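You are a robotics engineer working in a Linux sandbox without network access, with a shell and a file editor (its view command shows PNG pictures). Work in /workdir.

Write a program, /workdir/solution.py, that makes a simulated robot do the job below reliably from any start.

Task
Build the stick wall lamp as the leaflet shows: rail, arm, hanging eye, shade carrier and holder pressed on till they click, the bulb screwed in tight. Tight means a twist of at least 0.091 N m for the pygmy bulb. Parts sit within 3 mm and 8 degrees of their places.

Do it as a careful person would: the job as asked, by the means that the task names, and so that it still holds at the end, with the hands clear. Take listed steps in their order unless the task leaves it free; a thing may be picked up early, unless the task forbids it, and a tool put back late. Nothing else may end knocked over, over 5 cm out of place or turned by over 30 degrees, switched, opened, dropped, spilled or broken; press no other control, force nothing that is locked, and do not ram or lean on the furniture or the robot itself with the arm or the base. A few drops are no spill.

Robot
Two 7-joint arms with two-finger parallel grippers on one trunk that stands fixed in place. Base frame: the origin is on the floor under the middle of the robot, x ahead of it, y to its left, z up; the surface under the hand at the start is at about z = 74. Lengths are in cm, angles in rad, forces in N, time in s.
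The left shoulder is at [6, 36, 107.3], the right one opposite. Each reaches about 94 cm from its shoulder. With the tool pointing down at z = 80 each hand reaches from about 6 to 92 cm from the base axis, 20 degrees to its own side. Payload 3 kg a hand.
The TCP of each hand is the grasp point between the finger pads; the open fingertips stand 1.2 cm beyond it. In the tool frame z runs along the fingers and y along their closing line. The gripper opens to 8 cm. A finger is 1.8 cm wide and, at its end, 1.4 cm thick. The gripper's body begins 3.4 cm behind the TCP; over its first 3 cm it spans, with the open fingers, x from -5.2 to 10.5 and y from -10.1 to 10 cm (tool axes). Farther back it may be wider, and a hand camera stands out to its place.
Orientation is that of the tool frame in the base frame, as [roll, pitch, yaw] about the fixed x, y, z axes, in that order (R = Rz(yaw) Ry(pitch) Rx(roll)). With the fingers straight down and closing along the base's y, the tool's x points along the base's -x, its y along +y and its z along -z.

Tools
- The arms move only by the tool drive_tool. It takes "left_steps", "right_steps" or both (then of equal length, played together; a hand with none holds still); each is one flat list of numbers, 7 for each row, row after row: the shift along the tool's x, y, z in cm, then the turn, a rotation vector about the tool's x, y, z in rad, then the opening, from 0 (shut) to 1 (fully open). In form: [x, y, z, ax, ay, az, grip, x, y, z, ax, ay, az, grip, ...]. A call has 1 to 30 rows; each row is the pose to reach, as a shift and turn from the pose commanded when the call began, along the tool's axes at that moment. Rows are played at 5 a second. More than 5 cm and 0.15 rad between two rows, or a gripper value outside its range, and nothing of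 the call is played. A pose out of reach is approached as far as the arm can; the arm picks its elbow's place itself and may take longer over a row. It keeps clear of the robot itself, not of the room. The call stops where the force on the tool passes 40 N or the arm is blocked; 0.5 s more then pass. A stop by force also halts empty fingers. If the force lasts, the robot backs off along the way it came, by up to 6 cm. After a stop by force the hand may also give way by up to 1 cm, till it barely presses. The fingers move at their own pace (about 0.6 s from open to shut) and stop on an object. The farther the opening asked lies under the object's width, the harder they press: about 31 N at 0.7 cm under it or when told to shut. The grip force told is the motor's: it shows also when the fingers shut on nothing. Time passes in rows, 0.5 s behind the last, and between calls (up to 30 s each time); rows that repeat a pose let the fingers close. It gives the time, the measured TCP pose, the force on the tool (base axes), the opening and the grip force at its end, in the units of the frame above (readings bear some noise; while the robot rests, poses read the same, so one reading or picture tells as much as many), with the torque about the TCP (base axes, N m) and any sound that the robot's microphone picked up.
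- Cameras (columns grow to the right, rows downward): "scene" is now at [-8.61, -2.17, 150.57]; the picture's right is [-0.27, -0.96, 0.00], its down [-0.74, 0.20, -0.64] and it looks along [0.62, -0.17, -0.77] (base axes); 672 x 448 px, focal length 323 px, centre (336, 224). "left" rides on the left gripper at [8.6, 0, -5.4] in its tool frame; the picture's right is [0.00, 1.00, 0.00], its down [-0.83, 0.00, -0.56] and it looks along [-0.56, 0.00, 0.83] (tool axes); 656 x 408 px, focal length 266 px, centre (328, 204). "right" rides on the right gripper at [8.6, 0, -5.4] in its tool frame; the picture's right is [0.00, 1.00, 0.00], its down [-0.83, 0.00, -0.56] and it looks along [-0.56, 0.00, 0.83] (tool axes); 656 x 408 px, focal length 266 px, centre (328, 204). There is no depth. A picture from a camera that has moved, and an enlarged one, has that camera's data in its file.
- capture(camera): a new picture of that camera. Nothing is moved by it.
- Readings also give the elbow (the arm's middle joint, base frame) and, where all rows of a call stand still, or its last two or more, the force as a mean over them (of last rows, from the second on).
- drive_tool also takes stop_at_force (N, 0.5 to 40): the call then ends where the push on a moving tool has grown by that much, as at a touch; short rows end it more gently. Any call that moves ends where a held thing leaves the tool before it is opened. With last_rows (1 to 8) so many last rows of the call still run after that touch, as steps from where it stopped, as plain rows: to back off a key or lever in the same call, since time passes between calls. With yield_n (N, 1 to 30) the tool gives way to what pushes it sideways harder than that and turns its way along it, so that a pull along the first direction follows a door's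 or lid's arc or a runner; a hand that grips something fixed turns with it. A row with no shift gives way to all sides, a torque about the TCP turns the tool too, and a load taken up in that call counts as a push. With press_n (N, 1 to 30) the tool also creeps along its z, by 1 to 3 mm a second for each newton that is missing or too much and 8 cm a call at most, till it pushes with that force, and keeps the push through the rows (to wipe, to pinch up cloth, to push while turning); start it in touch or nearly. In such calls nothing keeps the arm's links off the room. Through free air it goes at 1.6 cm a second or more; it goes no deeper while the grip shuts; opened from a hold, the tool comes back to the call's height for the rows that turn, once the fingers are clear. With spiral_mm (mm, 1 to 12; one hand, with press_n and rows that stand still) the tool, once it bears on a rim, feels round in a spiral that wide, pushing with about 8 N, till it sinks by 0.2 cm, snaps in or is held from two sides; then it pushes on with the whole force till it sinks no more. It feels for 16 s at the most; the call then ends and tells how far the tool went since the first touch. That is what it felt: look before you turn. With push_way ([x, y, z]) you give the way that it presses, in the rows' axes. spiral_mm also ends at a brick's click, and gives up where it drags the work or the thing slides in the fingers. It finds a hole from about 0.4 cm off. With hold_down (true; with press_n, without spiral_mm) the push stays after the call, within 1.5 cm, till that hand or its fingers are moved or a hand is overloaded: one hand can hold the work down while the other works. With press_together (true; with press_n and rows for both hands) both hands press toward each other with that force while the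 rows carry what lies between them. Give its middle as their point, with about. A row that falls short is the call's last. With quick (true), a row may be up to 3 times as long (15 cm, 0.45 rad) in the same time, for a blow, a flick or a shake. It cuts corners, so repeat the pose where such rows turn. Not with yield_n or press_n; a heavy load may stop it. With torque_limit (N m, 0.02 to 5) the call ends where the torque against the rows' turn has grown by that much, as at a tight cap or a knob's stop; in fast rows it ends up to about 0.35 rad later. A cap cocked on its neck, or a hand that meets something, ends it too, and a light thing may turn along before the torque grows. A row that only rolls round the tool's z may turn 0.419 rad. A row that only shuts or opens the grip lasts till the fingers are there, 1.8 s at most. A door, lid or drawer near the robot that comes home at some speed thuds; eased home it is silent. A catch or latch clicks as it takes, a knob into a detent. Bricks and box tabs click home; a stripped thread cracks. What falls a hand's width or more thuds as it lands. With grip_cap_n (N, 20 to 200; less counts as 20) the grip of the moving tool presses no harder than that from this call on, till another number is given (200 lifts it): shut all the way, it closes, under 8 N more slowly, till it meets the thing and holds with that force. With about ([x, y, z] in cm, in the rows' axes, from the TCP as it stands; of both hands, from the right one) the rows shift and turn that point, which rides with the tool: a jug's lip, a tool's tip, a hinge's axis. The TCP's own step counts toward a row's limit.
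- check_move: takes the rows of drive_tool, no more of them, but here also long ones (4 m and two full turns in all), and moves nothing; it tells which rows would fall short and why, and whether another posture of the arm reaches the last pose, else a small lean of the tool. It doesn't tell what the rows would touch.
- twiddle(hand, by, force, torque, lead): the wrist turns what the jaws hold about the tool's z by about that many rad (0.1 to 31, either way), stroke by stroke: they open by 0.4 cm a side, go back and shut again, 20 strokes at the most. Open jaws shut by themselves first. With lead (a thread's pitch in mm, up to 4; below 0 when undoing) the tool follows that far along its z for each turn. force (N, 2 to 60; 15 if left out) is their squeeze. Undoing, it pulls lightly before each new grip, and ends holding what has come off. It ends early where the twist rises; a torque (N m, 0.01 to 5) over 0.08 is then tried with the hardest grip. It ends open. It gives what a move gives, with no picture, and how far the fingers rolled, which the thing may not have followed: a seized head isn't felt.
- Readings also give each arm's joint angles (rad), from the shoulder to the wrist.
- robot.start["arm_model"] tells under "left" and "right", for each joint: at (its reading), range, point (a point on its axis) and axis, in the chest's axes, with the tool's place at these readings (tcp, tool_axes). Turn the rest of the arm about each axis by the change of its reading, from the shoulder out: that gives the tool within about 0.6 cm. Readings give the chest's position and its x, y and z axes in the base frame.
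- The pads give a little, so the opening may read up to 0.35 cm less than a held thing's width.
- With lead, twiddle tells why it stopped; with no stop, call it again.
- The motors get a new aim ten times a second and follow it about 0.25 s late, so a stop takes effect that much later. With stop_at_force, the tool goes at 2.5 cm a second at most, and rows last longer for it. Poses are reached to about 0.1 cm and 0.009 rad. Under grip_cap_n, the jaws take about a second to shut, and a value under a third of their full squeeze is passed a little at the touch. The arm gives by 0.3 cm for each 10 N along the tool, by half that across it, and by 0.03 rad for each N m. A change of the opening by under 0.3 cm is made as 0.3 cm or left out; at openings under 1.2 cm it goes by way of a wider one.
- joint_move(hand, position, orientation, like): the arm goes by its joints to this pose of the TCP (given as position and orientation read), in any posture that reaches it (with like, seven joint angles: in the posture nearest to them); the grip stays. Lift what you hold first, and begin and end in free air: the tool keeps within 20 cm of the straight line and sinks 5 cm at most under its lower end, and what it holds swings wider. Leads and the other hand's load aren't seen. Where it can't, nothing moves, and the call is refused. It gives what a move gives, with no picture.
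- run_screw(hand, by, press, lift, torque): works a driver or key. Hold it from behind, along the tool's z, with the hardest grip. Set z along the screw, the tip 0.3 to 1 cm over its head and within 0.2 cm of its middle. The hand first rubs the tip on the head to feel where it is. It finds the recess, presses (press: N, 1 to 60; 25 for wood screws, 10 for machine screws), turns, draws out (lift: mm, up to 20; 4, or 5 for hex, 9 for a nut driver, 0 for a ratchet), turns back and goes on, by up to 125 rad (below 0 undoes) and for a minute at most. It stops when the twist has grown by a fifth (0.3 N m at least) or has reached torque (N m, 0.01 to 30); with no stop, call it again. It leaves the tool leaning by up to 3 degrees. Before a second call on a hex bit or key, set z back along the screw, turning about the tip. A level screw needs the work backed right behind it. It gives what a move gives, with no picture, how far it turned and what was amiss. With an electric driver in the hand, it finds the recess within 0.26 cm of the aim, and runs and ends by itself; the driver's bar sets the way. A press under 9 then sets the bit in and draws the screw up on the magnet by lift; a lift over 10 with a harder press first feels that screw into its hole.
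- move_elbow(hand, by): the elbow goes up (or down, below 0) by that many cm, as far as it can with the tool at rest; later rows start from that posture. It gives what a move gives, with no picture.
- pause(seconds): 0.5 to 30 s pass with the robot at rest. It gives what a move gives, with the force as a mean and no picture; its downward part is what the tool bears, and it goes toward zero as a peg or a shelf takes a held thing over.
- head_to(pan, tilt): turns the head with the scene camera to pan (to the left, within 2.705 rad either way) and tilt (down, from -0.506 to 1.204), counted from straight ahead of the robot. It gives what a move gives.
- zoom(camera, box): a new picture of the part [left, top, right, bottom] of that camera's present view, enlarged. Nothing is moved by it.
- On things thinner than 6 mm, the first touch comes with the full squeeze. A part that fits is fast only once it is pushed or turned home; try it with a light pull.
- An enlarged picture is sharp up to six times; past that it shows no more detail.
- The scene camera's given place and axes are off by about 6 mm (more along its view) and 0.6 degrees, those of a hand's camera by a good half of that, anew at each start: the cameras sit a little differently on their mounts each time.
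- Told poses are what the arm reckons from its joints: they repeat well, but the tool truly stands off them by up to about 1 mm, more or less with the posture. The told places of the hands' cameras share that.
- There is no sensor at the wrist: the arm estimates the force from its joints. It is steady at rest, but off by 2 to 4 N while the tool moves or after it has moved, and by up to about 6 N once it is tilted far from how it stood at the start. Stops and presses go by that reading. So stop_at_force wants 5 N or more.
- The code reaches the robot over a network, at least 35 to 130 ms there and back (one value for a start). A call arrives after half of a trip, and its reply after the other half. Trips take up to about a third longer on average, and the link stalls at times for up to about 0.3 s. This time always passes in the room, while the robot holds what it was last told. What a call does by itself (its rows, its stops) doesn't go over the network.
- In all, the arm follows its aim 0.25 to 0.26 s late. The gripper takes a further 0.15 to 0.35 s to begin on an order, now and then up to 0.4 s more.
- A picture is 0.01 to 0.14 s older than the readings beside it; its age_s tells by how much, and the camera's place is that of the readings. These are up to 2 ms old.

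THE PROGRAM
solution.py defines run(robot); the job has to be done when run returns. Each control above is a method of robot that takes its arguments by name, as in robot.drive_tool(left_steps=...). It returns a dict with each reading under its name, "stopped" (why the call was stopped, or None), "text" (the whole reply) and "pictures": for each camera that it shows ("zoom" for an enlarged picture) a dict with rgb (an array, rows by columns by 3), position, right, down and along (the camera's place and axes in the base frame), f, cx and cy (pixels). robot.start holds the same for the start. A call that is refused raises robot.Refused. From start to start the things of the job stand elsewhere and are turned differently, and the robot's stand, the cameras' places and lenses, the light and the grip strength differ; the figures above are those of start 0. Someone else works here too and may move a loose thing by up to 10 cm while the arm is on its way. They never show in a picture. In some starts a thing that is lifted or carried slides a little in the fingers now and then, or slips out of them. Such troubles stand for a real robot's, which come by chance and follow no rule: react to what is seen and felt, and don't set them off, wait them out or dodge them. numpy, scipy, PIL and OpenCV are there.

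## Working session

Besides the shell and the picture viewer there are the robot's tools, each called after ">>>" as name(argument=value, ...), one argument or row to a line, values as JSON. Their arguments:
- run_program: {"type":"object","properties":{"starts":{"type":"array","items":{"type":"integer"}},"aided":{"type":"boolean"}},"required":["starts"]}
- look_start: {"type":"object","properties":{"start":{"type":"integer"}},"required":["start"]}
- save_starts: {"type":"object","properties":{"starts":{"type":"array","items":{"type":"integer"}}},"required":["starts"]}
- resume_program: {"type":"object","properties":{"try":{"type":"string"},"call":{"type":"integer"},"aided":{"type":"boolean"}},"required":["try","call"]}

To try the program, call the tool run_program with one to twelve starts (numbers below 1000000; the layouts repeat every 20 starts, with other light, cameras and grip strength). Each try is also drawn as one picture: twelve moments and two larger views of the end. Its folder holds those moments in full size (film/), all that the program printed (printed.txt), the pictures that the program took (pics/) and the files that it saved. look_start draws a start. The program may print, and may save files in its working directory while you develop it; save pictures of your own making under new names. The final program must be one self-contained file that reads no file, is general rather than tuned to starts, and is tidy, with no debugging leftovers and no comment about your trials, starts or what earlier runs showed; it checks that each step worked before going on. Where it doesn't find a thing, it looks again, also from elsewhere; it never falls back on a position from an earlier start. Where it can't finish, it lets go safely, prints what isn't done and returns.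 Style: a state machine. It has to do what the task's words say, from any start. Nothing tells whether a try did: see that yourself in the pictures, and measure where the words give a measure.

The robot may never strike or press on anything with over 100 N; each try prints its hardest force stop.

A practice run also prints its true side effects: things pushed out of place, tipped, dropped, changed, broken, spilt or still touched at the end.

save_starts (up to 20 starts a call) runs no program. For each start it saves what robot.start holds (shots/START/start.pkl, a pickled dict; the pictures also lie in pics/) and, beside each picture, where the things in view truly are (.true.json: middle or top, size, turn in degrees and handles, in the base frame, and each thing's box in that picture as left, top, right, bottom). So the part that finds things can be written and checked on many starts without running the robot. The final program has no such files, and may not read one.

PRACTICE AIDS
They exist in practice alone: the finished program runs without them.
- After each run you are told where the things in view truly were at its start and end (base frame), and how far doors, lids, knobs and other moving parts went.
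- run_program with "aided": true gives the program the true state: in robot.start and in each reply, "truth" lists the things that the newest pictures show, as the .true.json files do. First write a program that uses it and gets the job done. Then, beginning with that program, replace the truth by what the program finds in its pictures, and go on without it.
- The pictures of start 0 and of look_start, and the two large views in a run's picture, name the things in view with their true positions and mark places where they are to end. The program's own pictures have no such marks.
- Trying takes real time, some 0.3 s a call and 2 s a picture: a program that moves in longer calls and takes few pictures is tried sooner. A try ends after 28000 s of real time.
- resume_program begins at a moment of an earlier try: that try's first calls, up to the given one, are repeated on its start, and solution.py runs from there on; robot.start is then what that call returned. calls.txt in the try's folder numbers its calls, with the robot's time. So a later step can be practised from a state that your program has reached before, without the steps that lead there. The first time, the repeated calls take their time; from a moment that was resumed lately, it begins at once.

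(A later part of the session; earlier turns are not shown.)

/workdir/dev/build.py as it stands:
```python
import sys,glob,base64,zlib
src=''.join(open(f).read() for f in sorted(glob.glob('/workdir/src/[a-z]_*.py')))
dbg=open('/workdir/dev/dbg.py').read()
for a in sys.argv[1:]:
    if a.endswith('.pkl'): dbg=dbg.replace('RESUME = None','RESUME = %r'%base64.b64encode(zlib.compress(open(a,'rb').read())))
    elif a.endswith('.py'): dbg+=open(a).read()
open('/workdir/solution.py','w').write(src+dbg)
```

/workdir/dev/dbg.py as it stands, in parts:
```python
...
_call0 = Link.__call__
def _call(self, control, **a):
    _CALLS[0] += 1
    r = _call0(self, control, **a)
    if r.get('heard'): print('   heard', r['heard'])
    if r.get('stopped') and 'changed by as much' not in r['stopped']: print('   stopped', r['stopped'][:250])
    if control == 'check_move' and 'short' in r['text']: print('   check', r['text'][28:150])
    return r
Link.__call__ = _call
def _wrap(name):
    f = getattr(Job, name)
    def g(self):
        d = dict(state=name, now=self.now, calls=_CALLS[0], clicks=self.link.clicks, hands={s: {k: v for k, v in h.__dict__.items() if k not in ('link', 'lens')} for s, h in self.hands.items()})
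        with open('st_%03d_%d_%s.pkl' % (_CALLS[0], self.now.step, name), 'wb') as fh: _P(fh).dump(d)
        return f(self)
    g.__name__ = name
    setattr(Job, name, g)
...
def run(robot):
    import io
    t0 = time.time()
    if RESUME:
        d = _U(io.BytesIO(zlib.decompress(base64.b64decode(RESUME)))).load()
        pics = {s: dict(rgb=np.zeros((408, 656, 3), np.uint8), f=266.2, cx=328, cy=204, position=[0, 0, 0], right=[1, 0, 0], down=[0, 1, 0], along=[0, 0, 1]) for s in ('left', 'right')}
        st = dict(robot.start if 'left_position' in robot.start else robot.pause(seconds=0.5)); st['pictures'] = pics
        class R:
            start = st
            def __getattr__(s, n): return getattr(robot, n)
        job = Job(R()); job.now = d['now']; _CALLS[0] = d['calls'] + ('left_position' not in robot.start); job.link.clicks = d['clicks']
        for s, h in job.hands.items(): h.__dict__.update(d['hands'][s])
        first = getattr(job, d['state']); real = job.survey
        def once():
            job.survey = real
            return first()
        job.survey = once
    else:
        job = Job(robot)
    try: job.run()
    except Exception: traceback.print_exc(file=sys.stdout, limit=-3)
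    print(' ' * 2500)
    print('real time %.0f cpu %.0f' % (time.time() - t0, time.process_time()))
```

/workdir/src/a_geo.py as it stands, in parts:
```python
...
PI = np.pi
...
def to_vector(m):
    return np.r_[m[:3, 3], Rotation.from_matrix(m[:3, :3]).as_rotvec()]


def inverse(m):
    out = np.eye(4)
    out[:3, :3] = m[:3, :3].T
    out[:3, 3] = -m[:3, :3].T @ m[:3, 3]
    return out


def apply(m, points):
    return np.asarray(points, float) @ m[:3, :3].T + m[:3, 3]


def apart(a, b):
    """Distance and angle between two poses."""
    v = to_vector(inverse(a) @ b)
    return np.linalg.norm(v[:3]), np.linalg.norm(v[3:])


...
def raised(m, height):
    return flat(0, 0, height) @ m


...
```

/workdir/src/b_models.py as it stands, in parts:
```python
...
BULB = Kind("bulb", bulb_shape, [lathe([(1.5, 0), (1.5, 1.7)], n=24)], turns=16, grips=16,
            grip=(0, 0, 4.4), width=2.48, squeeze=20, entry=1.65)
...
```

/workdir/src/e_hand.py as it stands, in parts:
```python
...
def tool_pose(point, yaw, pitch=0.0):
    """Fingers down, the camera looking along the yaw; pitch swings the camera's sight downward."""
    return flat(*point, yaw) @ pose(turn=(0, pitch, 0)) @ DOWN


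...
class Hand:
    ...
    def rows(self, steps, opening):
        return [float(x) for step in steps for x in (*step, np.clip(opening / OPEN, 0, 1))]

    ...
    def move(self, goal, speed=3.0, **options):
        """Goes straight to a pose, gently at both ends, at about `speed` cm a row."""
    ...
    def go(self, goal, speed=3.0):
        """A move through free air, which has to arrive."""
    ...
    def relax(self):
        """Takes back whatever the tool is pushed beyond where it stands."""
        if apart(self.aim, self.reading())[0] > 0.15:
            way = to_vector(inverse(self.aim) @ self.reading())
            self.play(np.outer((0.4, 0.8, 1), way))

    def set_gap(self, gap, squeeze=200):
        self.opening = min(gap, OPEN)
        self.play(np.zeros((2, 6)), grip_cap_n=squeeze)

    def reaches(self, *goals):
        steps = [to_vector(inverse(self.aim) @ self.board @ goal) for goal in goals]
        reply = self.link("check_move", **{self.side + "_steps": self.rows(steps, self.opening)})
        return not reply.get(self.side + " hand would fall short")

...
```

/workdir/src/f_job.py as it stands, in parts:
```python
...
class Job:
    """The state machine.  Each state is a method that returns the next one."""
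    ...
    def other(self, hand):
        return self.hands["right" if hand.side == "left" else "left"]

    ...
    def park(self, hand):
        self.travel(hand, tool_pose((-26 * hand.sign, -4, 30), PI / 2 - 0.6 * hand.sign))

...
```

>>> resume_program(
  try="015_start0",
  call=222,
  aided=true,
)

```text
start 0: the program ran to its end; ended at 387 s after 38 calls; force stops 0; side effects: wl plate is still touched; picture: runs/016_start0/film.png
truly, at the start (base frame, cm): slatted back plate middle [52.9, -13.6, 76.6], turned -92.0 degrees; triangle brace middle [52.2, 5.0, 79.1], turned -92.0 degrees; triangle brace middle [59.1, 4.7, 79.1], turned -92.0 degrees; drum shade middle [55.1, -43.2, 81.6], turned -92.0 degrees; notched rail middle [43.2, 7.4, 77.2], turned -92.0 degrees; forked arm middle [58.1, 15.2, 81.8], turned -92.0 degrees; hanging eye middle [47.7, 17.9, 76.5], turned -92.0 degrees; shade carrier middle [42.6, -32.1, 77.2], turned -92.0 degrees; ribbed bulb holder middle [54.5, -32.7, 78.1], turned -92.0 degrees; pygmy bulb middle [42.1, -42.6, 79.1], turned -92.0 degrees; green craft board middle [50.9, -13.5, 76.1], turned -92.0 degrees; stick wall lamp leaflet middle [81.0, -12.3, 87.3], turned -89.0 degrees
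truly, at the end (base frame, cm): slatted back plate middle [53.1, -13.6, 76.6], turned -93.0 degrees; triangle brace middle [52.1, -7.5, 79.7], turned -93.0 degrees; triangle brace middle [54.5, -7.7, 79.7], turned -92.0 degrees; drum shade middle [55.1, -43.2, 81.6], turned -92.0 degrees; notched rail middle [53.1, -12.3, 77.0], turned -93.0 degrees; forked arm middle [53.3, -9.6, 82.5], turned -95.0 degrees; hanging eye middle [53.6, -2.6, 77.1], turned -93.0 degrees; shade carrier middle [53.3, -9.6, 88.5], turned -93.0 degrees; ribbed bulb holder middle [53.3, -9.6, 91.0], turned -93.0 degrees; pygmy bulb middle [53.2, -9.6, 94.7], turned -82.0 degrees; green craft board middle [50.9, -13.5, 76.1], turned -92.0 degrees; stick wall lamp leaflet middle [81.0, -12.3, 87.3], turned -89.0 degrees
                                                                                                                                                                                                                                                                                                                                                                                                                                                                                                                                                                                                                                                                                                                                                                                                                                                                                                                                                                                                                                                                                                                                                                                                                                                                                                                                                                                                                                                                                                                                                                                                                                                      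                                                                                                                                                                                                                                                                                                                                                                                                                                                                                                                                                                                                                                                                                                                                                                                                                                                                                                                          
real time 47 cpu 6
```

```bash
cd /workdir; cat $(ls -d /workdir/runs/* | tail -1)/printed.txt | grep -v '^ *$' | cut -c1-1100
```

```text
placed [ 0.     0.001  0.046  0.001  0.003 -0.01 ] sup 0.78 lamp [-0.022  2.122  0.034  0.    -0.    -0.004] 0.76
===== bulb 332.1
grasp right room 1.6 swing 0.19050997794226587 tilt 0.0
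watch 25 -0.5 0.2
sight [29.473 -7.491  0.01   0.     0.    -0.163] 0.7978694586525568
gap 2.48 at [-0.025  0.017  0.009  0.     0.006  0.001]
measure: slid [-0.048 -0.001  0.04  -0.    -0.008  0.013] sup 0.72/20 lamp [ 0.003  2.105  0.048 -0.001 -0.001 -0.005] sup 0.73/116
off [-0.068  0.116  2.525  0.007  0.003 -0.014]
before [-0.009  0.023  1.994  0.006  0.002  0.003]
in False [-0.051  0.05  -0.065  0.007  0.003  0.003] [-0.3, 1.8, 5.1] 5
placed [-0.001 -0.003 -0.06  -0.001 -0.001  0.003] sup 0.73 lamp [ 0.049  2.177  0.098  0.001 -0.003 -0.005] 0.73
hold True [ 0.037 -0.055  0.153 -0.     0.     0.001] [-4.4, 1.9, 18.1] None
Traceback (most recent call last):
  File "solution.py", line 1212, in tighten
    self.travel(hand, raised(goal, 4))
    ~~~~~~~~~~~^^^^^^^^^^^^^^^^^^^^^^^
  File "solution.py", line 924, in travel
    hand.go(stop)
    ~~~~~~~^^^^^^
  File "solution.py", line 782, in go
    raise Trouble(f"the {self.side} hand fell short by {distance:.1f} cm and {angle:.2f} rad")
<run_path>.Trouble: the left hand fell short by 1.4 cm and 0.17 rad
real time 47 cpu 6
```

```bash
cd /workdir; tail -5 runs/016_start0/calls.txt; ls runs/016_start0/film | tail -3
```

```text
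256 379.2 s drive_tool
257 380.8 s drive_tool
258 382.2 s drive_tool
259 386.0 s drive_tool
260 386.8 s drive_tool
09_267s.png
10_316s.png
11_387s.png
```

View /workdir/runs/016_start0/film.png

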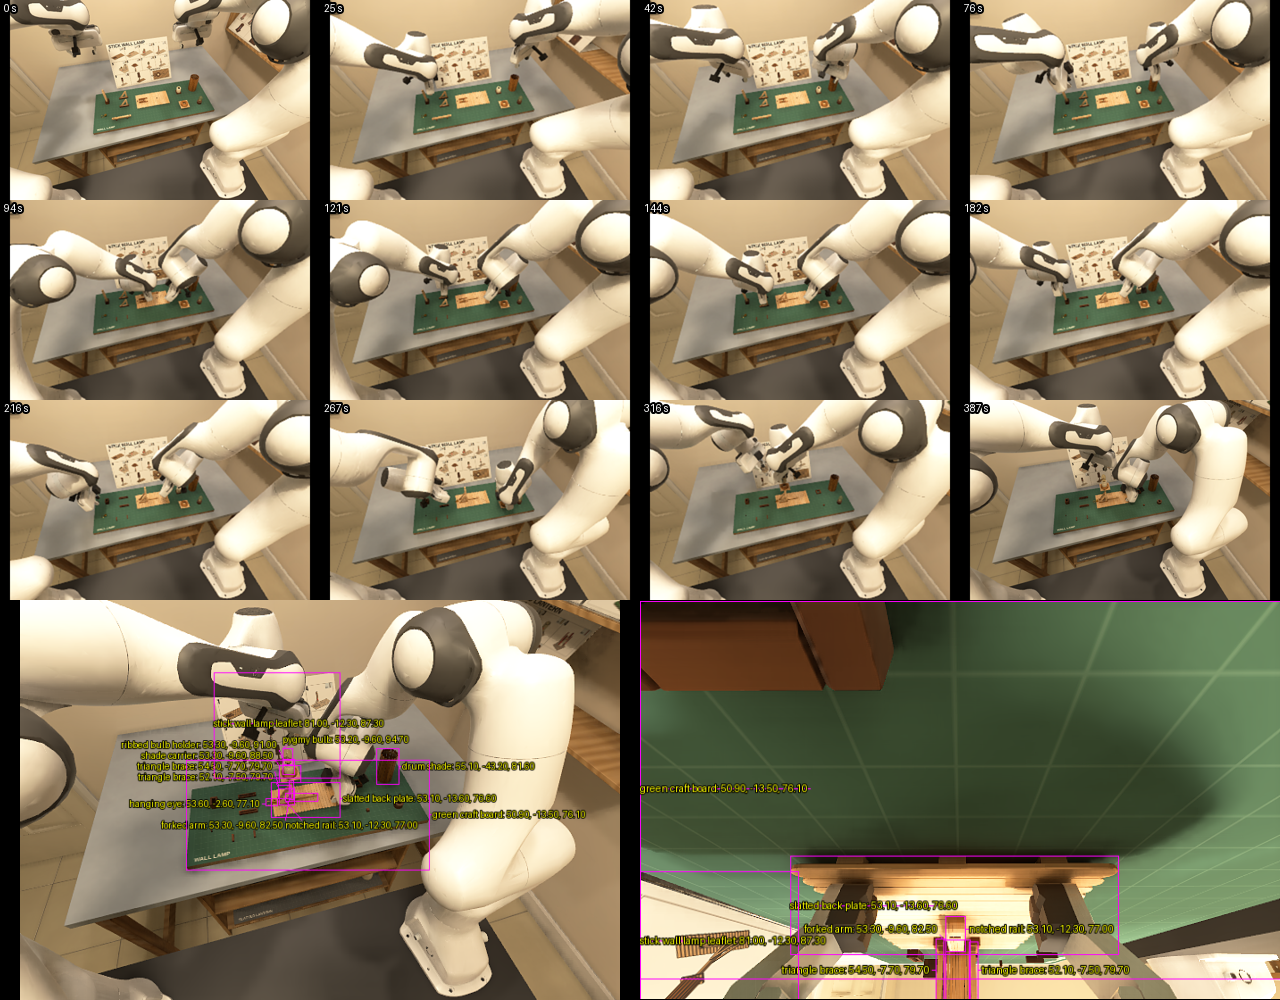

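```bash
cd /workdir; ls runs/016_start0 | grep st_ | tr '\n' ' '; python3 - <<'E'
s=open('dev/dbg.py').read()
s=s.replace("def _wrap(name):","""_go0 = Hand.go
def _go(self, goal, *a, **k):
    try: return _go0(self, goal, *a, **k)
    except Trouble as t:
        if 'short' in str(t):
            print('   short', to_vector(goal), self.link.readings[self.side + '_joint angles']); self.reaches(goal)
        raise
Hand.go = _go
def _wrap(name):""").replace("r['text'][28:150]","r['text'][28:260]").replace("print(' ' * 2500)","print('\\n' * 2000)")
open('dev/dbg.py','w').write(s)
E
python3 dev/build.py runs/016_start0/st_*_tighten.pkl
```

```text
st_222_6_release.pkl st_227_7_approach.pkl st_235_7_pick.pkl st_239_7_carry.pkl st_242_7_align.pkl st_246_7_insert.pkl st_247_7_release.pkl st_252_7_steady.pkl st_257_7_tighten.pkl 
```

>>> resume_program(
  try="016_start0",
  call=257,
  aided=true,
)

```text
start 0: the program ran to its end; ended at 387 s after 4 calls; force stops 0; side effects: wl plate is still touched; picture: runs/017_start0/film.png
truly, at the start (base frame, cm): slatted back plate middle [52.9, -13.6, 76.6], turned -92.0 degrees; triangle brace middle [52.2, 5.0, 79.1], turned -92.0 degrees; triangle brace middle [59.1, 4.7, 79.1], turned -92.0 degrees; drum shade middle [55.1, -43.2, 81.6], turned -92.0 degrees; notched rail middle [43.2, 7.4, 77.2], turned -92.0 degrees; forked arm middle [58.1, 15.2, 81.8], turned -92.0 degrees; hanging eye middle [47.7, 17.9, 76.5], turned -92.0 degrees; shade carrier middle [42.6, -32.1, 77.2], turned -92.0 degrees; ribbed bulb holder middle [54.5, -32.7, 78.1], turned -92.0 degrees; pygmy bulb middle [42.1, -42.6, 79.1], turned -92.0 degrees; green craft board middle [50.9, -13.5, 76.1], turned -92.0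 degrees; stick wall lamp leaflet middle [81.0, -12.3, 87.3], turned -89.0 degrees
truly, at the end (base frame, cm): slatted back plate middle [53.1, -13.6, 76.6], turned -92.0 degrees; triangle brace middle [52.1, -7.5, 79.7], turned -93.0 degrees; triangle brace middle [54.5, -7.7, 79.7], turned -92.0 degrees; drum shade middle [55.1, -43.2, 81.6], turned -92.0 degrees; notched rail middle [53.1, -12.3, 77.0], turned -92.0 degrees; forked arm middle [53.3, -9.6, 82.5], turned -95.0 degrees; hanging eye middle [53.6, -2.6, 77.1], turned -92.0 degrees; shade carrier middle [53.3, -9.6, 88.5], turned -93.0 degrees; ribbed bulb holder middle [53.3, -9.6, 91.0], turned -93.0 degrees; pygmy bulb middle [53.2, -9.6, 94.7], turned -82.0 degrees; green craft board middle [50.9, -13.5, 76.1], turned -92.0 degrees; stick wall lamp leaflet middle [81.0, -12.3, 87.3], turned -89.0 degrees
.209, 0.157, 0.0] rad about the base axes)
Traceback (most recent call last):
  File "solution.py", line 924, in travel
    hand.go(stop)
    ~~~~~~~^^^^^^
  File "solution.py", line 1287, in _go
    try: return _go0(self, goal, *a, **k)
                ~~~~^^^^^^^^^^^^^^^^^^^^^
  File "solution.py", line 782, in go
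    raise Trouble(f"the {self.side} hand fell short by {distance:.1f} cm and {angle:.2f} rad")
<run_path>.Trouble: the left hand fell short by 1.4 cm and 0.18 rad

















































































































































































































































































































































































































































































































































































































































































































































































































































































































































































































































































































































































































































































































































































































































































































































































































































































































































































































































































































































































































































































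real time 8 cpu 1
```

```bash
cd /workdir; cat $(ls -d /workdir/runs/* | tail -1)/printed.txt | grep -v '^ *$' | cut -c1-400 | head -5
```

```text
   short [-4.01   2.169 27.205 -1.466  2.779  0.   ] [0.857, 0.321, -0.136, 1.756, 0.105, 1.016, -0.133]
   check row 1 (row 1: the arm would meet the other arm; short by 1.4 cm and 0.175 rad; no clear posture reaches the last pose from here; it does with the tool turned by [-0.209, 0.157, 0.0] rad about the base axes)
Traceback (most recent call last):
  File "solution.py", line 924, in travel
    hand.go(stop)
```

```bash
cd /workdir; sed -i "s/print('\\\\n' \* 2000)/print('-' * 1600)/" dev/dbg.py; grep -n "1600" dev/dbg.py; cat > dev/x1.py <<'E'

def _t(self):
    import re
    R = self.worker; L = self.other(R); P = self.now.plate
    R.relax(); R.go(raised(R.tool, 3)); R.set_gap(2)
    self.park(L)
    L.go(tool_pose((-14, 2, 32), 0.8))
    for name, p, yaw, pitch in [('A0', (9.2, 0), PI, -.35), ('A', (9.7, -1), PI, -.5), ('B', (9.7, -3.5), 2.6, -.5), ('B2', (9.7, -3.5), 2.2, -.5), ('C', (9.7, 3.5), 3.6, -.5), ('F', (9.7, -3.5), 1.57, 0), ('E', (9.7, 0), 0.6, 0.6), ('D', (9.7, 0), 0.2, 0.8), ('D2', (9.7, 0), 0, 0.8)]:
        g = P @ tool_pose((*p, 3.2), yaw, pitch)
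        if name in 'FE': R.move(raised(R.tool, 8)); R.move(raised(g, 8))
        if name == 'F': continue
        R.move(g)
        out = []
        for y in (-0.8, 0, 0.8, 1.57, 2.3):
            b = tool_pose(apply(self.home, BULB.grip), y)
            steps = [to_vector(inverse(L.aim) @ L.board @ x) for x in (raised(b, 8), b)]
            r = _call0(self.link, 'check_move', left_steps=L.rows(steps, 5))
            out.append(re.findall(r'row (\d): ([^;]*); short by ([\d.]+) cm and ([\d.]+)', r['text']))
        print(name, np.round(apart(R.tool, g), 2), self.link.readings['right_joint angles'], [[(a, b[-9:], c, d) for a, b, c, d in o] for o in out])
Job.tighten = _t
E
python3 dev/build.py runs/016_start0/st_*_tighten.pkl dev/x1.py
```

```text
93:    print('-' * 1600)
```

>>> resume_program(
  try="016_start0",
  call=257,
)

```text
start 0: the program ran to its end; ended at 423 s after 58 calls; force stops 0; side effects: none; picture: runs/018_start0/film.png
truly, at the start (base frame, cm): slatted back plate middle [52.9, -13.6, 76.6], turned -92.0 degrees; triangle brace middle [52.2, 5.0, 79.1], turned -92.0 degrees; triangle brace middle [59.1, 4.7, 79.1], turned -92.0 degrees; drum shade middle [55.1, -43.2, 81.6], turned -92.0 degrees; notched rail middle [43.2, 7.4, 77.2], turned -92.0 degrees; forked arm middle [58.1, 15.2, 81.8], turned -92.0 degrees; hanging eye middle [47.7, 17.9, 76.5], turned -92.0 degrees; shade carrier middle [42.6, -32.1, 77.2], turned -92.0 degrees; ribbed bulb holder middle [54.5, -32.7, 78.1], turned -92.0 degrees; pygmy bulb middle [42.1, -42.6, 79.1], turned -92.0 degrees; green craft board middle [50.9, -13.5, 76.1], turned -92.0 degrees; stick wall lamp leaflet middle [81.0, -12.3, 87.3], turned -89.0 degrees
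truly, at the end (base frame, cm): slatted back plate middle [53.0, -13.6, 76.6], turned -93.0 degrees; triangle brace middle [52.1, -7.5, 79.7], turned -93.0 degrees; triangle brace middle [54.5, -7.7, 79.7], turned -92.0 degrees; drum shade middle [55.1, -43.2, 81.6], turned -92.0 degrees; notched rail middle [53.1, -12.3, 77.0], turned -93.0 degrees; forked arm middle [53.2, -9.6, 82.5], turned -95.0 degrees; hanging eye middle [53.5, -2.6, 77.1], turned -93.0 degrees; shade carrier middle [53.2, -9.6, 88.5], turned -93.0 degrees; ribbed bulb holder middle [53.2, -9.6, 91.0], turned -93.0 degrees; pygmy bulb middle [53.2, -9.6, 94.7], turned -82.0 degrees; green craft board middle [50.9, -13.5, 76.1], turned -92.0 degrees; stick wall lamp leaflet middle [81.0, -12.3, 87.3], turned -89.0 degrees
'0.0')], [('1', 'other arm', '2.1', '0.14')], [('1', 'other arm', '0.5', '0.07')]]
A [0.05 0.01] [-0.047, 0.382, 0.271, 2.428, 1.082, 0.428, -2.342] [[], [], [], [('2', 'other arm', '8.0', '0.0')], []]
B [0.06 0.01] [-0.045, 0.363, 0.382, 2.463, 1.866, 0.182, -2.534] [[], [], [], [('2', 'other arm', '7.0', '0.0')], []]
B2 [0.04 0.01] [0.197, 0.374, 0.152, 2.381, 2.52, 0.115, -2.773] [[], [], [('2', 'other arm', '2.8', '0.0')], [], [('2', 'other arm', '1.5', '0.0')]]
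C [0.02 0.01] [-0.08, 0.501, 0.222, 2.192, 0.586, 0.703, -2.354] [[], [], [], [('2', 'other arm', '8.0', '0.0')], []]
E [0.04 0.  ] [0.195, 0.473, -0.07, 2.215, 0.759, 0.895, 0.529] [[], [], [], [('2', 'other arm', '8.0', '0.017')], []]
D [0.04 0.01] [0.073, 0.468, -0.007, 2.286, 1.155, 0.895, 0.494] [[], [], [], [], []]
D2 [0.06 0.  ] [0.066, 0.438, 0.017, 2.347, 1.346, 0.808, 0.501] [[], [], [], [], []]
----------------------------------------------------------------------------------------------------------------------------------------------------------------------------------------------------------------------------------------------------------------------------------------------------------------------------------------------------------------------------------------------------------------------------------------------------------------------------------------------------------------------------------------------------------------------------------------------------------------------------------------------------------------------------------------------------------------------------------------------------------------------------------------------------------------------------------------------------------------------------------------------------------------------------------------------------------------------------------------------------------------------------------------------------------------------------------------------------------------------------------------------------------------------------------------------------------------------------------------------------------------------------------------------------------------------------------------------------------------------------------------------------------------------------------------------------------------------------------------------------------------------------------------------------------------------------------------------------------------------------------------------------------------
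real time 24 cpu 1
```

```bash
cd /workdir; cat $(ls -d /workdir/runs/* | tail -1)/printed.txt | grep -v '^[ -]*$' | cut -c1-500
```

```text
A0 [0.11 0.  ] [0.101, 0.382, 0.168, 2.416, 0.853, 0.361, -2.075] [[('2', 'other arm', '3.5', '0.0')], [('2', 'other arm', '3.9', '0.0')], [('1', 'other arm', '1.9', '0.0')], [('1', 'other arm', '2.1', '0.14')], [('1', 'other arm', '0.5', '0.07')]]
A [0.05 0.01] [-0.047, 0.382, 0.271, 2.428, 1.082, 0.428, -2.342] [[], [], [], [('2', 'other arm', '8.0', '0.0')], []]
B [0.06 0.01] [-0.045, 0.363, 0.382, 2.463, 1.866, 0.182, -2.534] [[], [], [], [('2', 'other arm', '7.0', '0.0')], []]
B2 [0.04 0.01] [0.197, 0.374, 0.152, 2.381, 2.52, 0.115, -2.773] [[], [], [('2', 'other arm', '2.8', '0.0')], [], [('2', 'other arm', '1.5', '0.0')]]
C [0.02 0.01] [-0.08, 0.501, 0.222, 2.192, 0.586, 0.703, -2.354] [[], [], [], [('2', 'other arm', '8.0', '0.0')], []]
E [0.04 0.  ] [0.195, 0.473, -0.07, 2.215, 0.759, 0.895, 0.529] [[], [], [], [('2', 'other arm', '8.0', '0.017')], []]
D [0.04 0.01] [0.073, 0.468, -0.007, 2.286, 1.155, 0.895, 0.494] [[], [], [], [], []]
D2 [0.06 0.  ] [0.066, 0.438, 0.017, 2.347, 1.346, 0.808, 0.501] [[], [], [], [], []]
real time 24 cpu 1
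```

```bash
cd /workdir && wc -l src/*.py dev/*.py && cat src/a_geo.py src/b_models.py
```

```text
   82 src/a_geo.py
  257 src/b_models.py
  193 src/c_fit.py
  143 src/d_board.py
  163 src/e_hand.py
  395 src/f_job.py
    7 dev/build.py
   94 dev/dbg.py
   14 dev/e1.py
   22 dev/e2.py
   31 dev/e3.py
    2 dev/ed.py
   54 dev/geo.py
   74 dev/lib.py
   23 dev/meas.py
   17 dev/mont.py
    9 dev/ov.py
   25 dev/t1.py
   14 dev/t10.py
   14 dev/t11.py
   52 dev/t12.py
    3 dev/t13.py
   11 dev/t14.py
    4 dev/t15.py
   13 dev/t2.py
   15 dev/t3.py
   39 dev/t4.py
   24 dev/t5.py
   11 dev/t6.py
    5 dev/t7.py
   20 dev/t8.py
    8 dev/t9.py
   22 dev/tl.py
   20 dev/x1.py
 1880 total
"""Builds the stick wall lamp with two arms.

Lengths are in cm.  Unless said otherwise, poses are 4x4 matrices in the frame of the craft
board: origin in the middle of its top, x along its long side to the robot's right, y away
from the robot, z up.
"""
import itertools
from dataclasses import dataclass, field

import cv2
import numpy as np
from scipy import ndimage
from scipy.optimize import least_squares
from scipy.spatial import ConvexHull
from scipy.spatial.transform import Rotation

PI = np.pi


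# ---------------------------------------------------------------------------- poses

def pose(shift=(0, 0, 0), turn=(0, 0, 0)):
    m = np.eye(4)
    m[:3, :3] = Rotation.from_rotvec(turn).as_matrix()
    m[:3, 3] = shift
    return m


def flat(x, y, z=0.0, yaw=0.0):
    return pose((x, y, z), (0, 0, yaw))


def from_vector(v):
    return pose(v[:3], v[3:6])


def to_vector(m):
    return np.r_[m[:3, 3], Rotation.from_matrix(m[:3, :3]).as_rotvec()]


def inverse(m):
    out = np.eye(4)
    out[:3, :3] = m[:3, :3].T
    out[:3, 3] = -m[:3, :3].T @ m[:3, 3]
    return out


def apply(m, points):
    return np.asarray(points, float) @ m[:3, :3].T + m[:3, 3]


def apart(a, b):
    """Distance and angle between two poses."""
    v = to_vector(inverse(a) @ b)
    return np.linalg.norm(v[:3]), np.linalg.norm(v[3:])


def between(a, b, share):
    return a @ from_vector(to_vector(inverse(a) @ b) * share)


def raised(m, height):
    return flat(0, 0, height) @ m


def yaw_of(m):
    return np.arctan2(m[1, 0], m[0, 0])


def unit(v):
    return v / np.maximum(np.linalg.norm(v, axis=-1, keepdims=True), 1e-9)


def lattice(*axes):
    return np.stack(np.meshgrid(*axes, indexing="ij"), -1).reshape(-1, len(axes))


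def span(reach, step):
    n = int(np.ceil(reach / step - 1e-6))
    return np.arange(-n, n + 1) * step


# ---------------------------------------------------------------------------- shapes

def box(x0, x1, y0, y1, z0, z1):
    return lattice((x0, x1), (y0, y1), (z0, z1)).astype(float)


def square(half, z0, z1):
    return box(-half, half, -half, half, z0, z1)


def arc(a, b, radius, start=0.0, end=2 * PI, n=33):
    t = np.linspace(start, end, n)
    return np.c_[a + radius * np.cos(t), b + radius * np.sin(t)]


def level(outline, z):
    return np.c_[np.asarray(outline, float), np.full(len(outline), z)]


def frame(x, half, z):
    return level([(x - half, -half), (x + half, -half), (x + half, half), (x - half, half),
                  (x - half, -half)], z)


def lathe(profile, x=0.0, n=32):
    return np.vstack([level(arc(x, 0, r, n=n + 1)[:-1], z) for r, z in profile])


def slab(outline, y0, y1):
    """An outline in the xz plane, drawn out along y."""
    return np.array([(x, y, z) for x, z in outline for y in (y0, y1)], float)


def stick(a, b, y0, y1, radius=0.475):
    """A lolly stick with round ends about the points a and b of the xz plane."""
    t = np.arctan2(b[1] - a[1], b[0] - a[0])
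    return slab(np.vstack([arc(*b, radius, t - PI / 2, t + PI / 2, 11),
                           arc(*a, radius, t + PI / 2, t + 3 * PI / 2, 11)]), y0, y1)


class Shape:
    """A union of convex solids, with the points on its edges that a camera can pick out.

    Marks are further lines on its surface; blanks are solids whose edges do not show."""

    def __init__(self, solids=(), marks=(), blanks=(), step=0.15):
        self.source = (solids, marks, blanks)
        hulls = [ConvexHull(s) for s in (*solids, *blanks)]
        self.corners = [h.points[h.vertices] for h in hulls]
        self.planes = [np.unique(h.equations.round(5), axis=0) for h in hulls]
        self.low = np.vstack(self.corners).min(0)
        self.high = np.vstack(self.corners).max(0)
        self.middle = (self.low + self.high) / 2
        rows = [np.zeros((0, 13))]
        for k, hull in enumerate(hulls[:len(solids)]):
            edges = np.vstack([self._samples(*e, step) for e in self._edges(hull)])
            at, n1, n2 = edges[:, :3], edges[:, 6:9], edges[:, 9:12]
            filled = sum(self.holds(at + 0.02 * unit(way), skip=k).astype(int)
                         for way in (n1 - n2, n2 - n1, n1 + n2))
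            rows.append(edges[filled % 2 == 0])
        for line in marks:
            rows += [self._samples(a, b, np.zeros(3), np.zeros(3), step)
                     for a, b in zip(line[:-1], line[1:])]
        rows = np.vstack(rows)
        self.at, self.along, self.n1, self.n2 = (rows[:, i:i + 3] for i in (0, 3, 6, 9))
        self.length = rows[:, 12]
        self.sharp = (self.n1 * self.n2).sum(1) < 0.85

    def joined(self, other, at, plain=False):
        """This shape and another one, whose edges are left out if it is plain."""
        solids, marks, blanks = ([apply(at, s) for s in group] for group in other.source)
        added = ([], [], solids + blanks) if plain else (solids, marks, blanks)
        return Shape(*([*mine, *more] for mine, more in zip(self.source, added)))

    @staticmethod
    def _edges(hull):
        for i, j in itertools.product(range(len(hull.simplices)), range(3)):
            other = hull.neighbors[i, j]
            n1, n2 = hull.equations[i, :3], hull.equations[other, :3]
            if other > i and n1 @ n2 < 0.9999:
                yield (*hull.points[np.delete(hull.simplices[i], j)], n1, n2)

    @staticmethod
    def _samples(a, b, n1, n2, step):
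        length = np.linalg.norm(b - a)
        n = max(1, round(length / step))
        at = a + np.outer((np.arange(n) + 0.5) / n, b - a)
        return np.c_[at, np.tile(np.r_[unit(b - a), n1, n2, length / n], (n, 1))]

    def distance(self, points, skip=None):
        """A lower bound of the distance to the surface; below zero inside."""
        out = np.full(len(points), np.inf)
        for k, (planes, corners) in enumerate(zip(self.planes, self.corners)):
            if k != skip:
                beyond = np.maximum(np.maximum(corners.min(0) - points, points - corners.max(0)), 0)
                far = np.linalg.norm(beyond, axis=1)
                near = (points @ planes[:, :3].T + planes[:, 3]).max(1)
                out = np.minimum(out, np.where(far > 0, np.maximum(far, near), near))
        return out

    def holds(self, points, skip=None):
        return self.distance(points, skip) < 0

    def hides(self, points, eye):
        """Which of the points this shape hides from the eye."""
        rays = eye - points
        first = 0.04 / np.linalg.norm(rays, axis=1)
        hidden = np.zeros(len(points), bool)
        for planes in self.planes:
            height = points @ planes[:, :3].T + planes[:, 3] + 0.012
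            rate = rays @ planes[:, :3].T
            t = -height / np.where(np.abs(rate) < 1e-9, 1e-9, rate)
            enter = np.maximum(np.where(rate <= -1e-9, t, -np.inf).max(1), first)
            leave = np.minimum(np.where(rate > -1e-9, t, np.inf).min(1), 1.0)
            hidden |= enter < leave
        return hidden

    def outline(self, eye):
        """Indices of the creases and contours that face the eye."""
        rays = eye - self.at
        a, b = (rays * self.n1).sum(1), (rays * self.n2).sum(1)
        return np.nonzero(np.where(self.sharp, np.maximum(a, b) >= 0, a * b < 0))[0]


def plate_shape():
    def wall(x0, x1, inner, outer):
        lip = inner + 0.13 * np.sign(outer - inner)
        return np.vstack([box(x0, x1, inner, outer, 0.6, 1.07), box(x0, x1, lip, outer, 1.2, 1.2)])

    solids = [lathe([(0.25, 0.6), (0.25, 1.3), (0.14, 1.45)], x, 16) for x in (-5.8, 3.2)]
    solids.append(np.vstack([square(0.25, 0.6, 1.35), square(0.13, 1.5, 1.5)]) + (-9.8, 0, 0))
    for side in (1, -1):
        solids += [wall(-8.85, -3.11, 1.43 * side, 1.76 * side),
                   wall(-8.85, -4.65, 0.96 * side, 0.62 * side),
                   box(-8.85, -8.54, 0.96 * side, 1.43 * side, 0.6, 1.19),
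                   box(-3.46, -3.11, 1.05 * side, 1.43 * side, 0.6, 1.19)]
    ends = [level([(x, -5.1), (x, 5.1)], 0.6) for x in (-10.65, 10.65)]
    return Shape(solids, ends, [box(-10.65, 10.65, -5.55, 5.55, 0, 0.6)])


def rail_shape(*stand):
    left = np.vstack([arc(-5.225, 0.475, 0.475, PI / 2, 3 * PI / 2, 11),
                      [(-3.21, 0), (-3.21, 0.85), (-3.31, 0.95)]])
    right = np.vstack([arc(5.225, 0.475, 0.475, -PI / 2, PI / 2, 11),
                       [(-2.19, 0), (-2.19, 0.85), (-2.09, 0.95)]])
    holes = [frame(x, 0.29, z) for x in (-4.5, 4.5) for z in (0, 0.95)]
    return Shape([slab(left, -0.5, 0.5), slab(right, -0.5, 0.5), box(-3.21, -2.19, -0.5, 0.5, 0, 0.65), *stand],
                 holes)


def brace_shape(*stand):
    return Shape([box(-2.5, 2.5, -0.19, 0.19, 0, 0.95), box(1.55, 2.5, -0.19, 0.19, 0.95, 5.8),
                  stick((-1.84, 0.8), (1.97, 6.0), -0.19, 0.19, 0.465), *stand])


def arm_shape(*stand):
    leg = np.vstack([arc(0, 0.475, 0.475, PI, 2 * PI, 11), [(0.475, 10.6), (-0.475, 10.6)]])
    tenon = np.vstack([box(-0.475, 0.475, -0.5, 0.5, 0.6, 11.68), box(-0.35, 0.35, -0.5, 0.5, 11.79, 11.79)])
    return Shape([slab(leg, 0.54, 0.93), slab(leg, -0.54, -0.93), tenon, *stand])


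def eye_shape(*stand):
    ring = [level(arc(-2.05, 0, r, 0.45, 2 * PI - 0.45), 0.11) for r in (0.93, 0.72)]
    return Shape([square(0.59, 0, 1.18), box(-1.25, -0.59, -0.39, 0.39, 0, 0.2), *stand],
                 [frame(0, 0.29, 1.18), frame(0, 0.29, 0), *ring],
                 [lathe([(0.9, 0.05), (0.9, 0.1)], -2.05, 12)], step=0.08)


def carrier_shape(*stand):
    ring = lathe([(2.44, 1.64), (2.44, 2.35), (2.2, 2.65)])
    return Shape([square(0.93, 0, 1.24), square(2.89, 1.24, 1.64), ring, *stand], [frame(0, 1.04, 2.65)])


def holder_shape(*stand):
    barrel = lathe([(1.5, 0.9), (1.5, 4.22), (1.4, 4.3)])
    return Shape([square(0.9, 0, 0.9), barrel, *stand], [level(arc(0, 0, 0.9), 4.3)])


def bulb_shape(*stand):
    thread = lathe([(0.28, 0), (0.66, 0.5), (0.66, 1.6)], n=24)
    cap = lathe([(0.66, 1.6), (0.78, 1.85), (0.78, 2.3)], n=24)
    return Shape([thread, cap, *stand])


def shade_shape(*stand):
    slat = stick((0, 0.47), (0, 10.92), 2.62, 2.8, 0.47)
    return Shape([*(apply(flat(0, 0, 0, k * PI / 8), slat) for k in range(16)), *stand], step=0.3)


def hand_boxes(gap):
    """The fingers, palm, camera and wrist in the tool frame."""
    boxes = [box(-2.3, 2.3, -10.1, 10.1, -11, -3.4), box(-5.2, -2.3, -1.8, 1.8, -8.4, -4.4),
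             box(2.3, 8.0, -1.5, 1.5, -10.0, -6.5), box(7.4, 11.0, -1.5, 1.5, -8.5, -4.9),
             box(-4.5, 4.5, -4.5, 4.5, -29, -11), box(-3, 3, -9, -4.5, -15, -11)]
    for side in (1, -1):
        face = side * gap / 2
        boxes += [box(-0.92, 0.92, face, face + 1.42 * side, -0.8, 1.2),
                  box(-1.1, 1.1, face, face + 2.3 * side, -3.4, -0.8)]
    return boxes


def surface_points(boxes, step=1.0):
    points = []
    for corners in boxes:
        low, high = corners.min(0), corners.max(0)
        counts = np.ceil((high - low) / step).astype(int).clip(2) + 1
        grid = lattice(*map(np.linspace, low, high, counts))
        points.append(grid[((grid == low) | (grid == high)).any(1)])
    return np.vstack(points)


@dataclass(eq=False)
class Kind:
    """What is known of a part beforehand.  Its own frame has its origin in the middle of its foot."""
    name: str
    build: object            # makes its shape
    stand: tuple = ()        # solids of the stand that it is kept on
    stand_z: float = 0.0     # height of its foot when on the stand
    turns: int = 1           # it is the same after this share of a full turn
    grips: int = 2           # directions from which the fingers can close on it
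    grip: tuple = (0, 0, 0)  # where they do so
    width: float = 0.0       # their gap on it
    room: float = 1.0        # how much farther they open on each side
    squeeze: float = 200     # limit of the grip force
    entry: float = 0.0       # its way from the first possible touch to its place
    clicks: bool = False
    sight: float = 3.0       # radius of the region about its foot that shows the fit

    def __post_init__(self):
        self.shape = self.build()
        self.stored = self.build(*self.stand) if self.stand else self.shape


PLATE = Kind("back plate", plate_shape)
RAIL = Kind("rail", rail_shape, [box(x - 0.3, x + 0.3, -1.2, 1.2, -0.8, 0) for x in (-3.2, 3.2)], 0.8,
            grip=(0, 0, 1.45), width=0.95, entry=0.85, clicks=True, sight=6.0)
BRACE = Kind("brace", brace_shape, [box(-2.96, 2.96, -0.62, 0.62, 0, 0.8)],
             grip=(1.6, 0, 6.0), width=0.35, room=0.42, entry=0.6, sight=4.0)
ARM = Kind("arm", arm_shape, [box(-1.1, 1.1, -1.57, 1.57, 0, 2.4)], turns=2,
           grip=(0, 0, 9.8), width=1.82, entry=6.45, clicks=True, sight=7.0)
EYE = Kind("hanging eye", eye_shape, grip=(-0.25, 0, 1.55), width=1.12, room=0.7, entry=0.9, clicks=True)
CARRIER = Kind("shade carrier", carrier_shape, turns=4, grips=4,
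               grip=(0, 0, 1.8), width=5.71, entry=1.2, clicks=True, sight=4.5)
HOLDER = Kind("holder", holder_shape, [square(1.65, -0.1, 0.9)], 0.1, turns=4, grips=16,
              grip=(0, 0, 3.3), width=2.83, entry=0.95, clicks=True, sight=4.0)
BULB = Kind("bulb", bulb_shape, [lathe([(1.5, 0), (1.5, 1.7)], n=24)], turns=16, grips=16,
            grip=(0, 0, 4.4), width=2.48, squeeze=20, entry=1.65)
SHADE = Kind("shade", shade_shape, turns=16, grips=16,
             grip=(0, 0, 9.6), width=5.6, squeeze=20, entry=1.0, sight=5.0)
GLASS = Shape(blanks=[lathe([(0.8, 2.3), (1.3, 4.0), (1.3, 5.0), (0.5, 6.4)], n=12)])

# The leaflet's steps: each part with its place on the back plate.
STEPS = [(RAIL, (-1.3, 0, 0.6)), (BRACE, (-6.0, 1.2, 0.6)), (BRACE, (-6.0, -1.2, 0.6)),
         (ARM, (-4.0, 0, 0.65)), (EYE, (-9.8, 0, 0.6)), (CARRIER, (-4.0, 0, 11.25)),
         (HOLDER, (-4.0, 0, 12.95)), (BULB, (-4.0, 0, 15.6)), (SHADE, (-4.0, 0, 12.89))]
```

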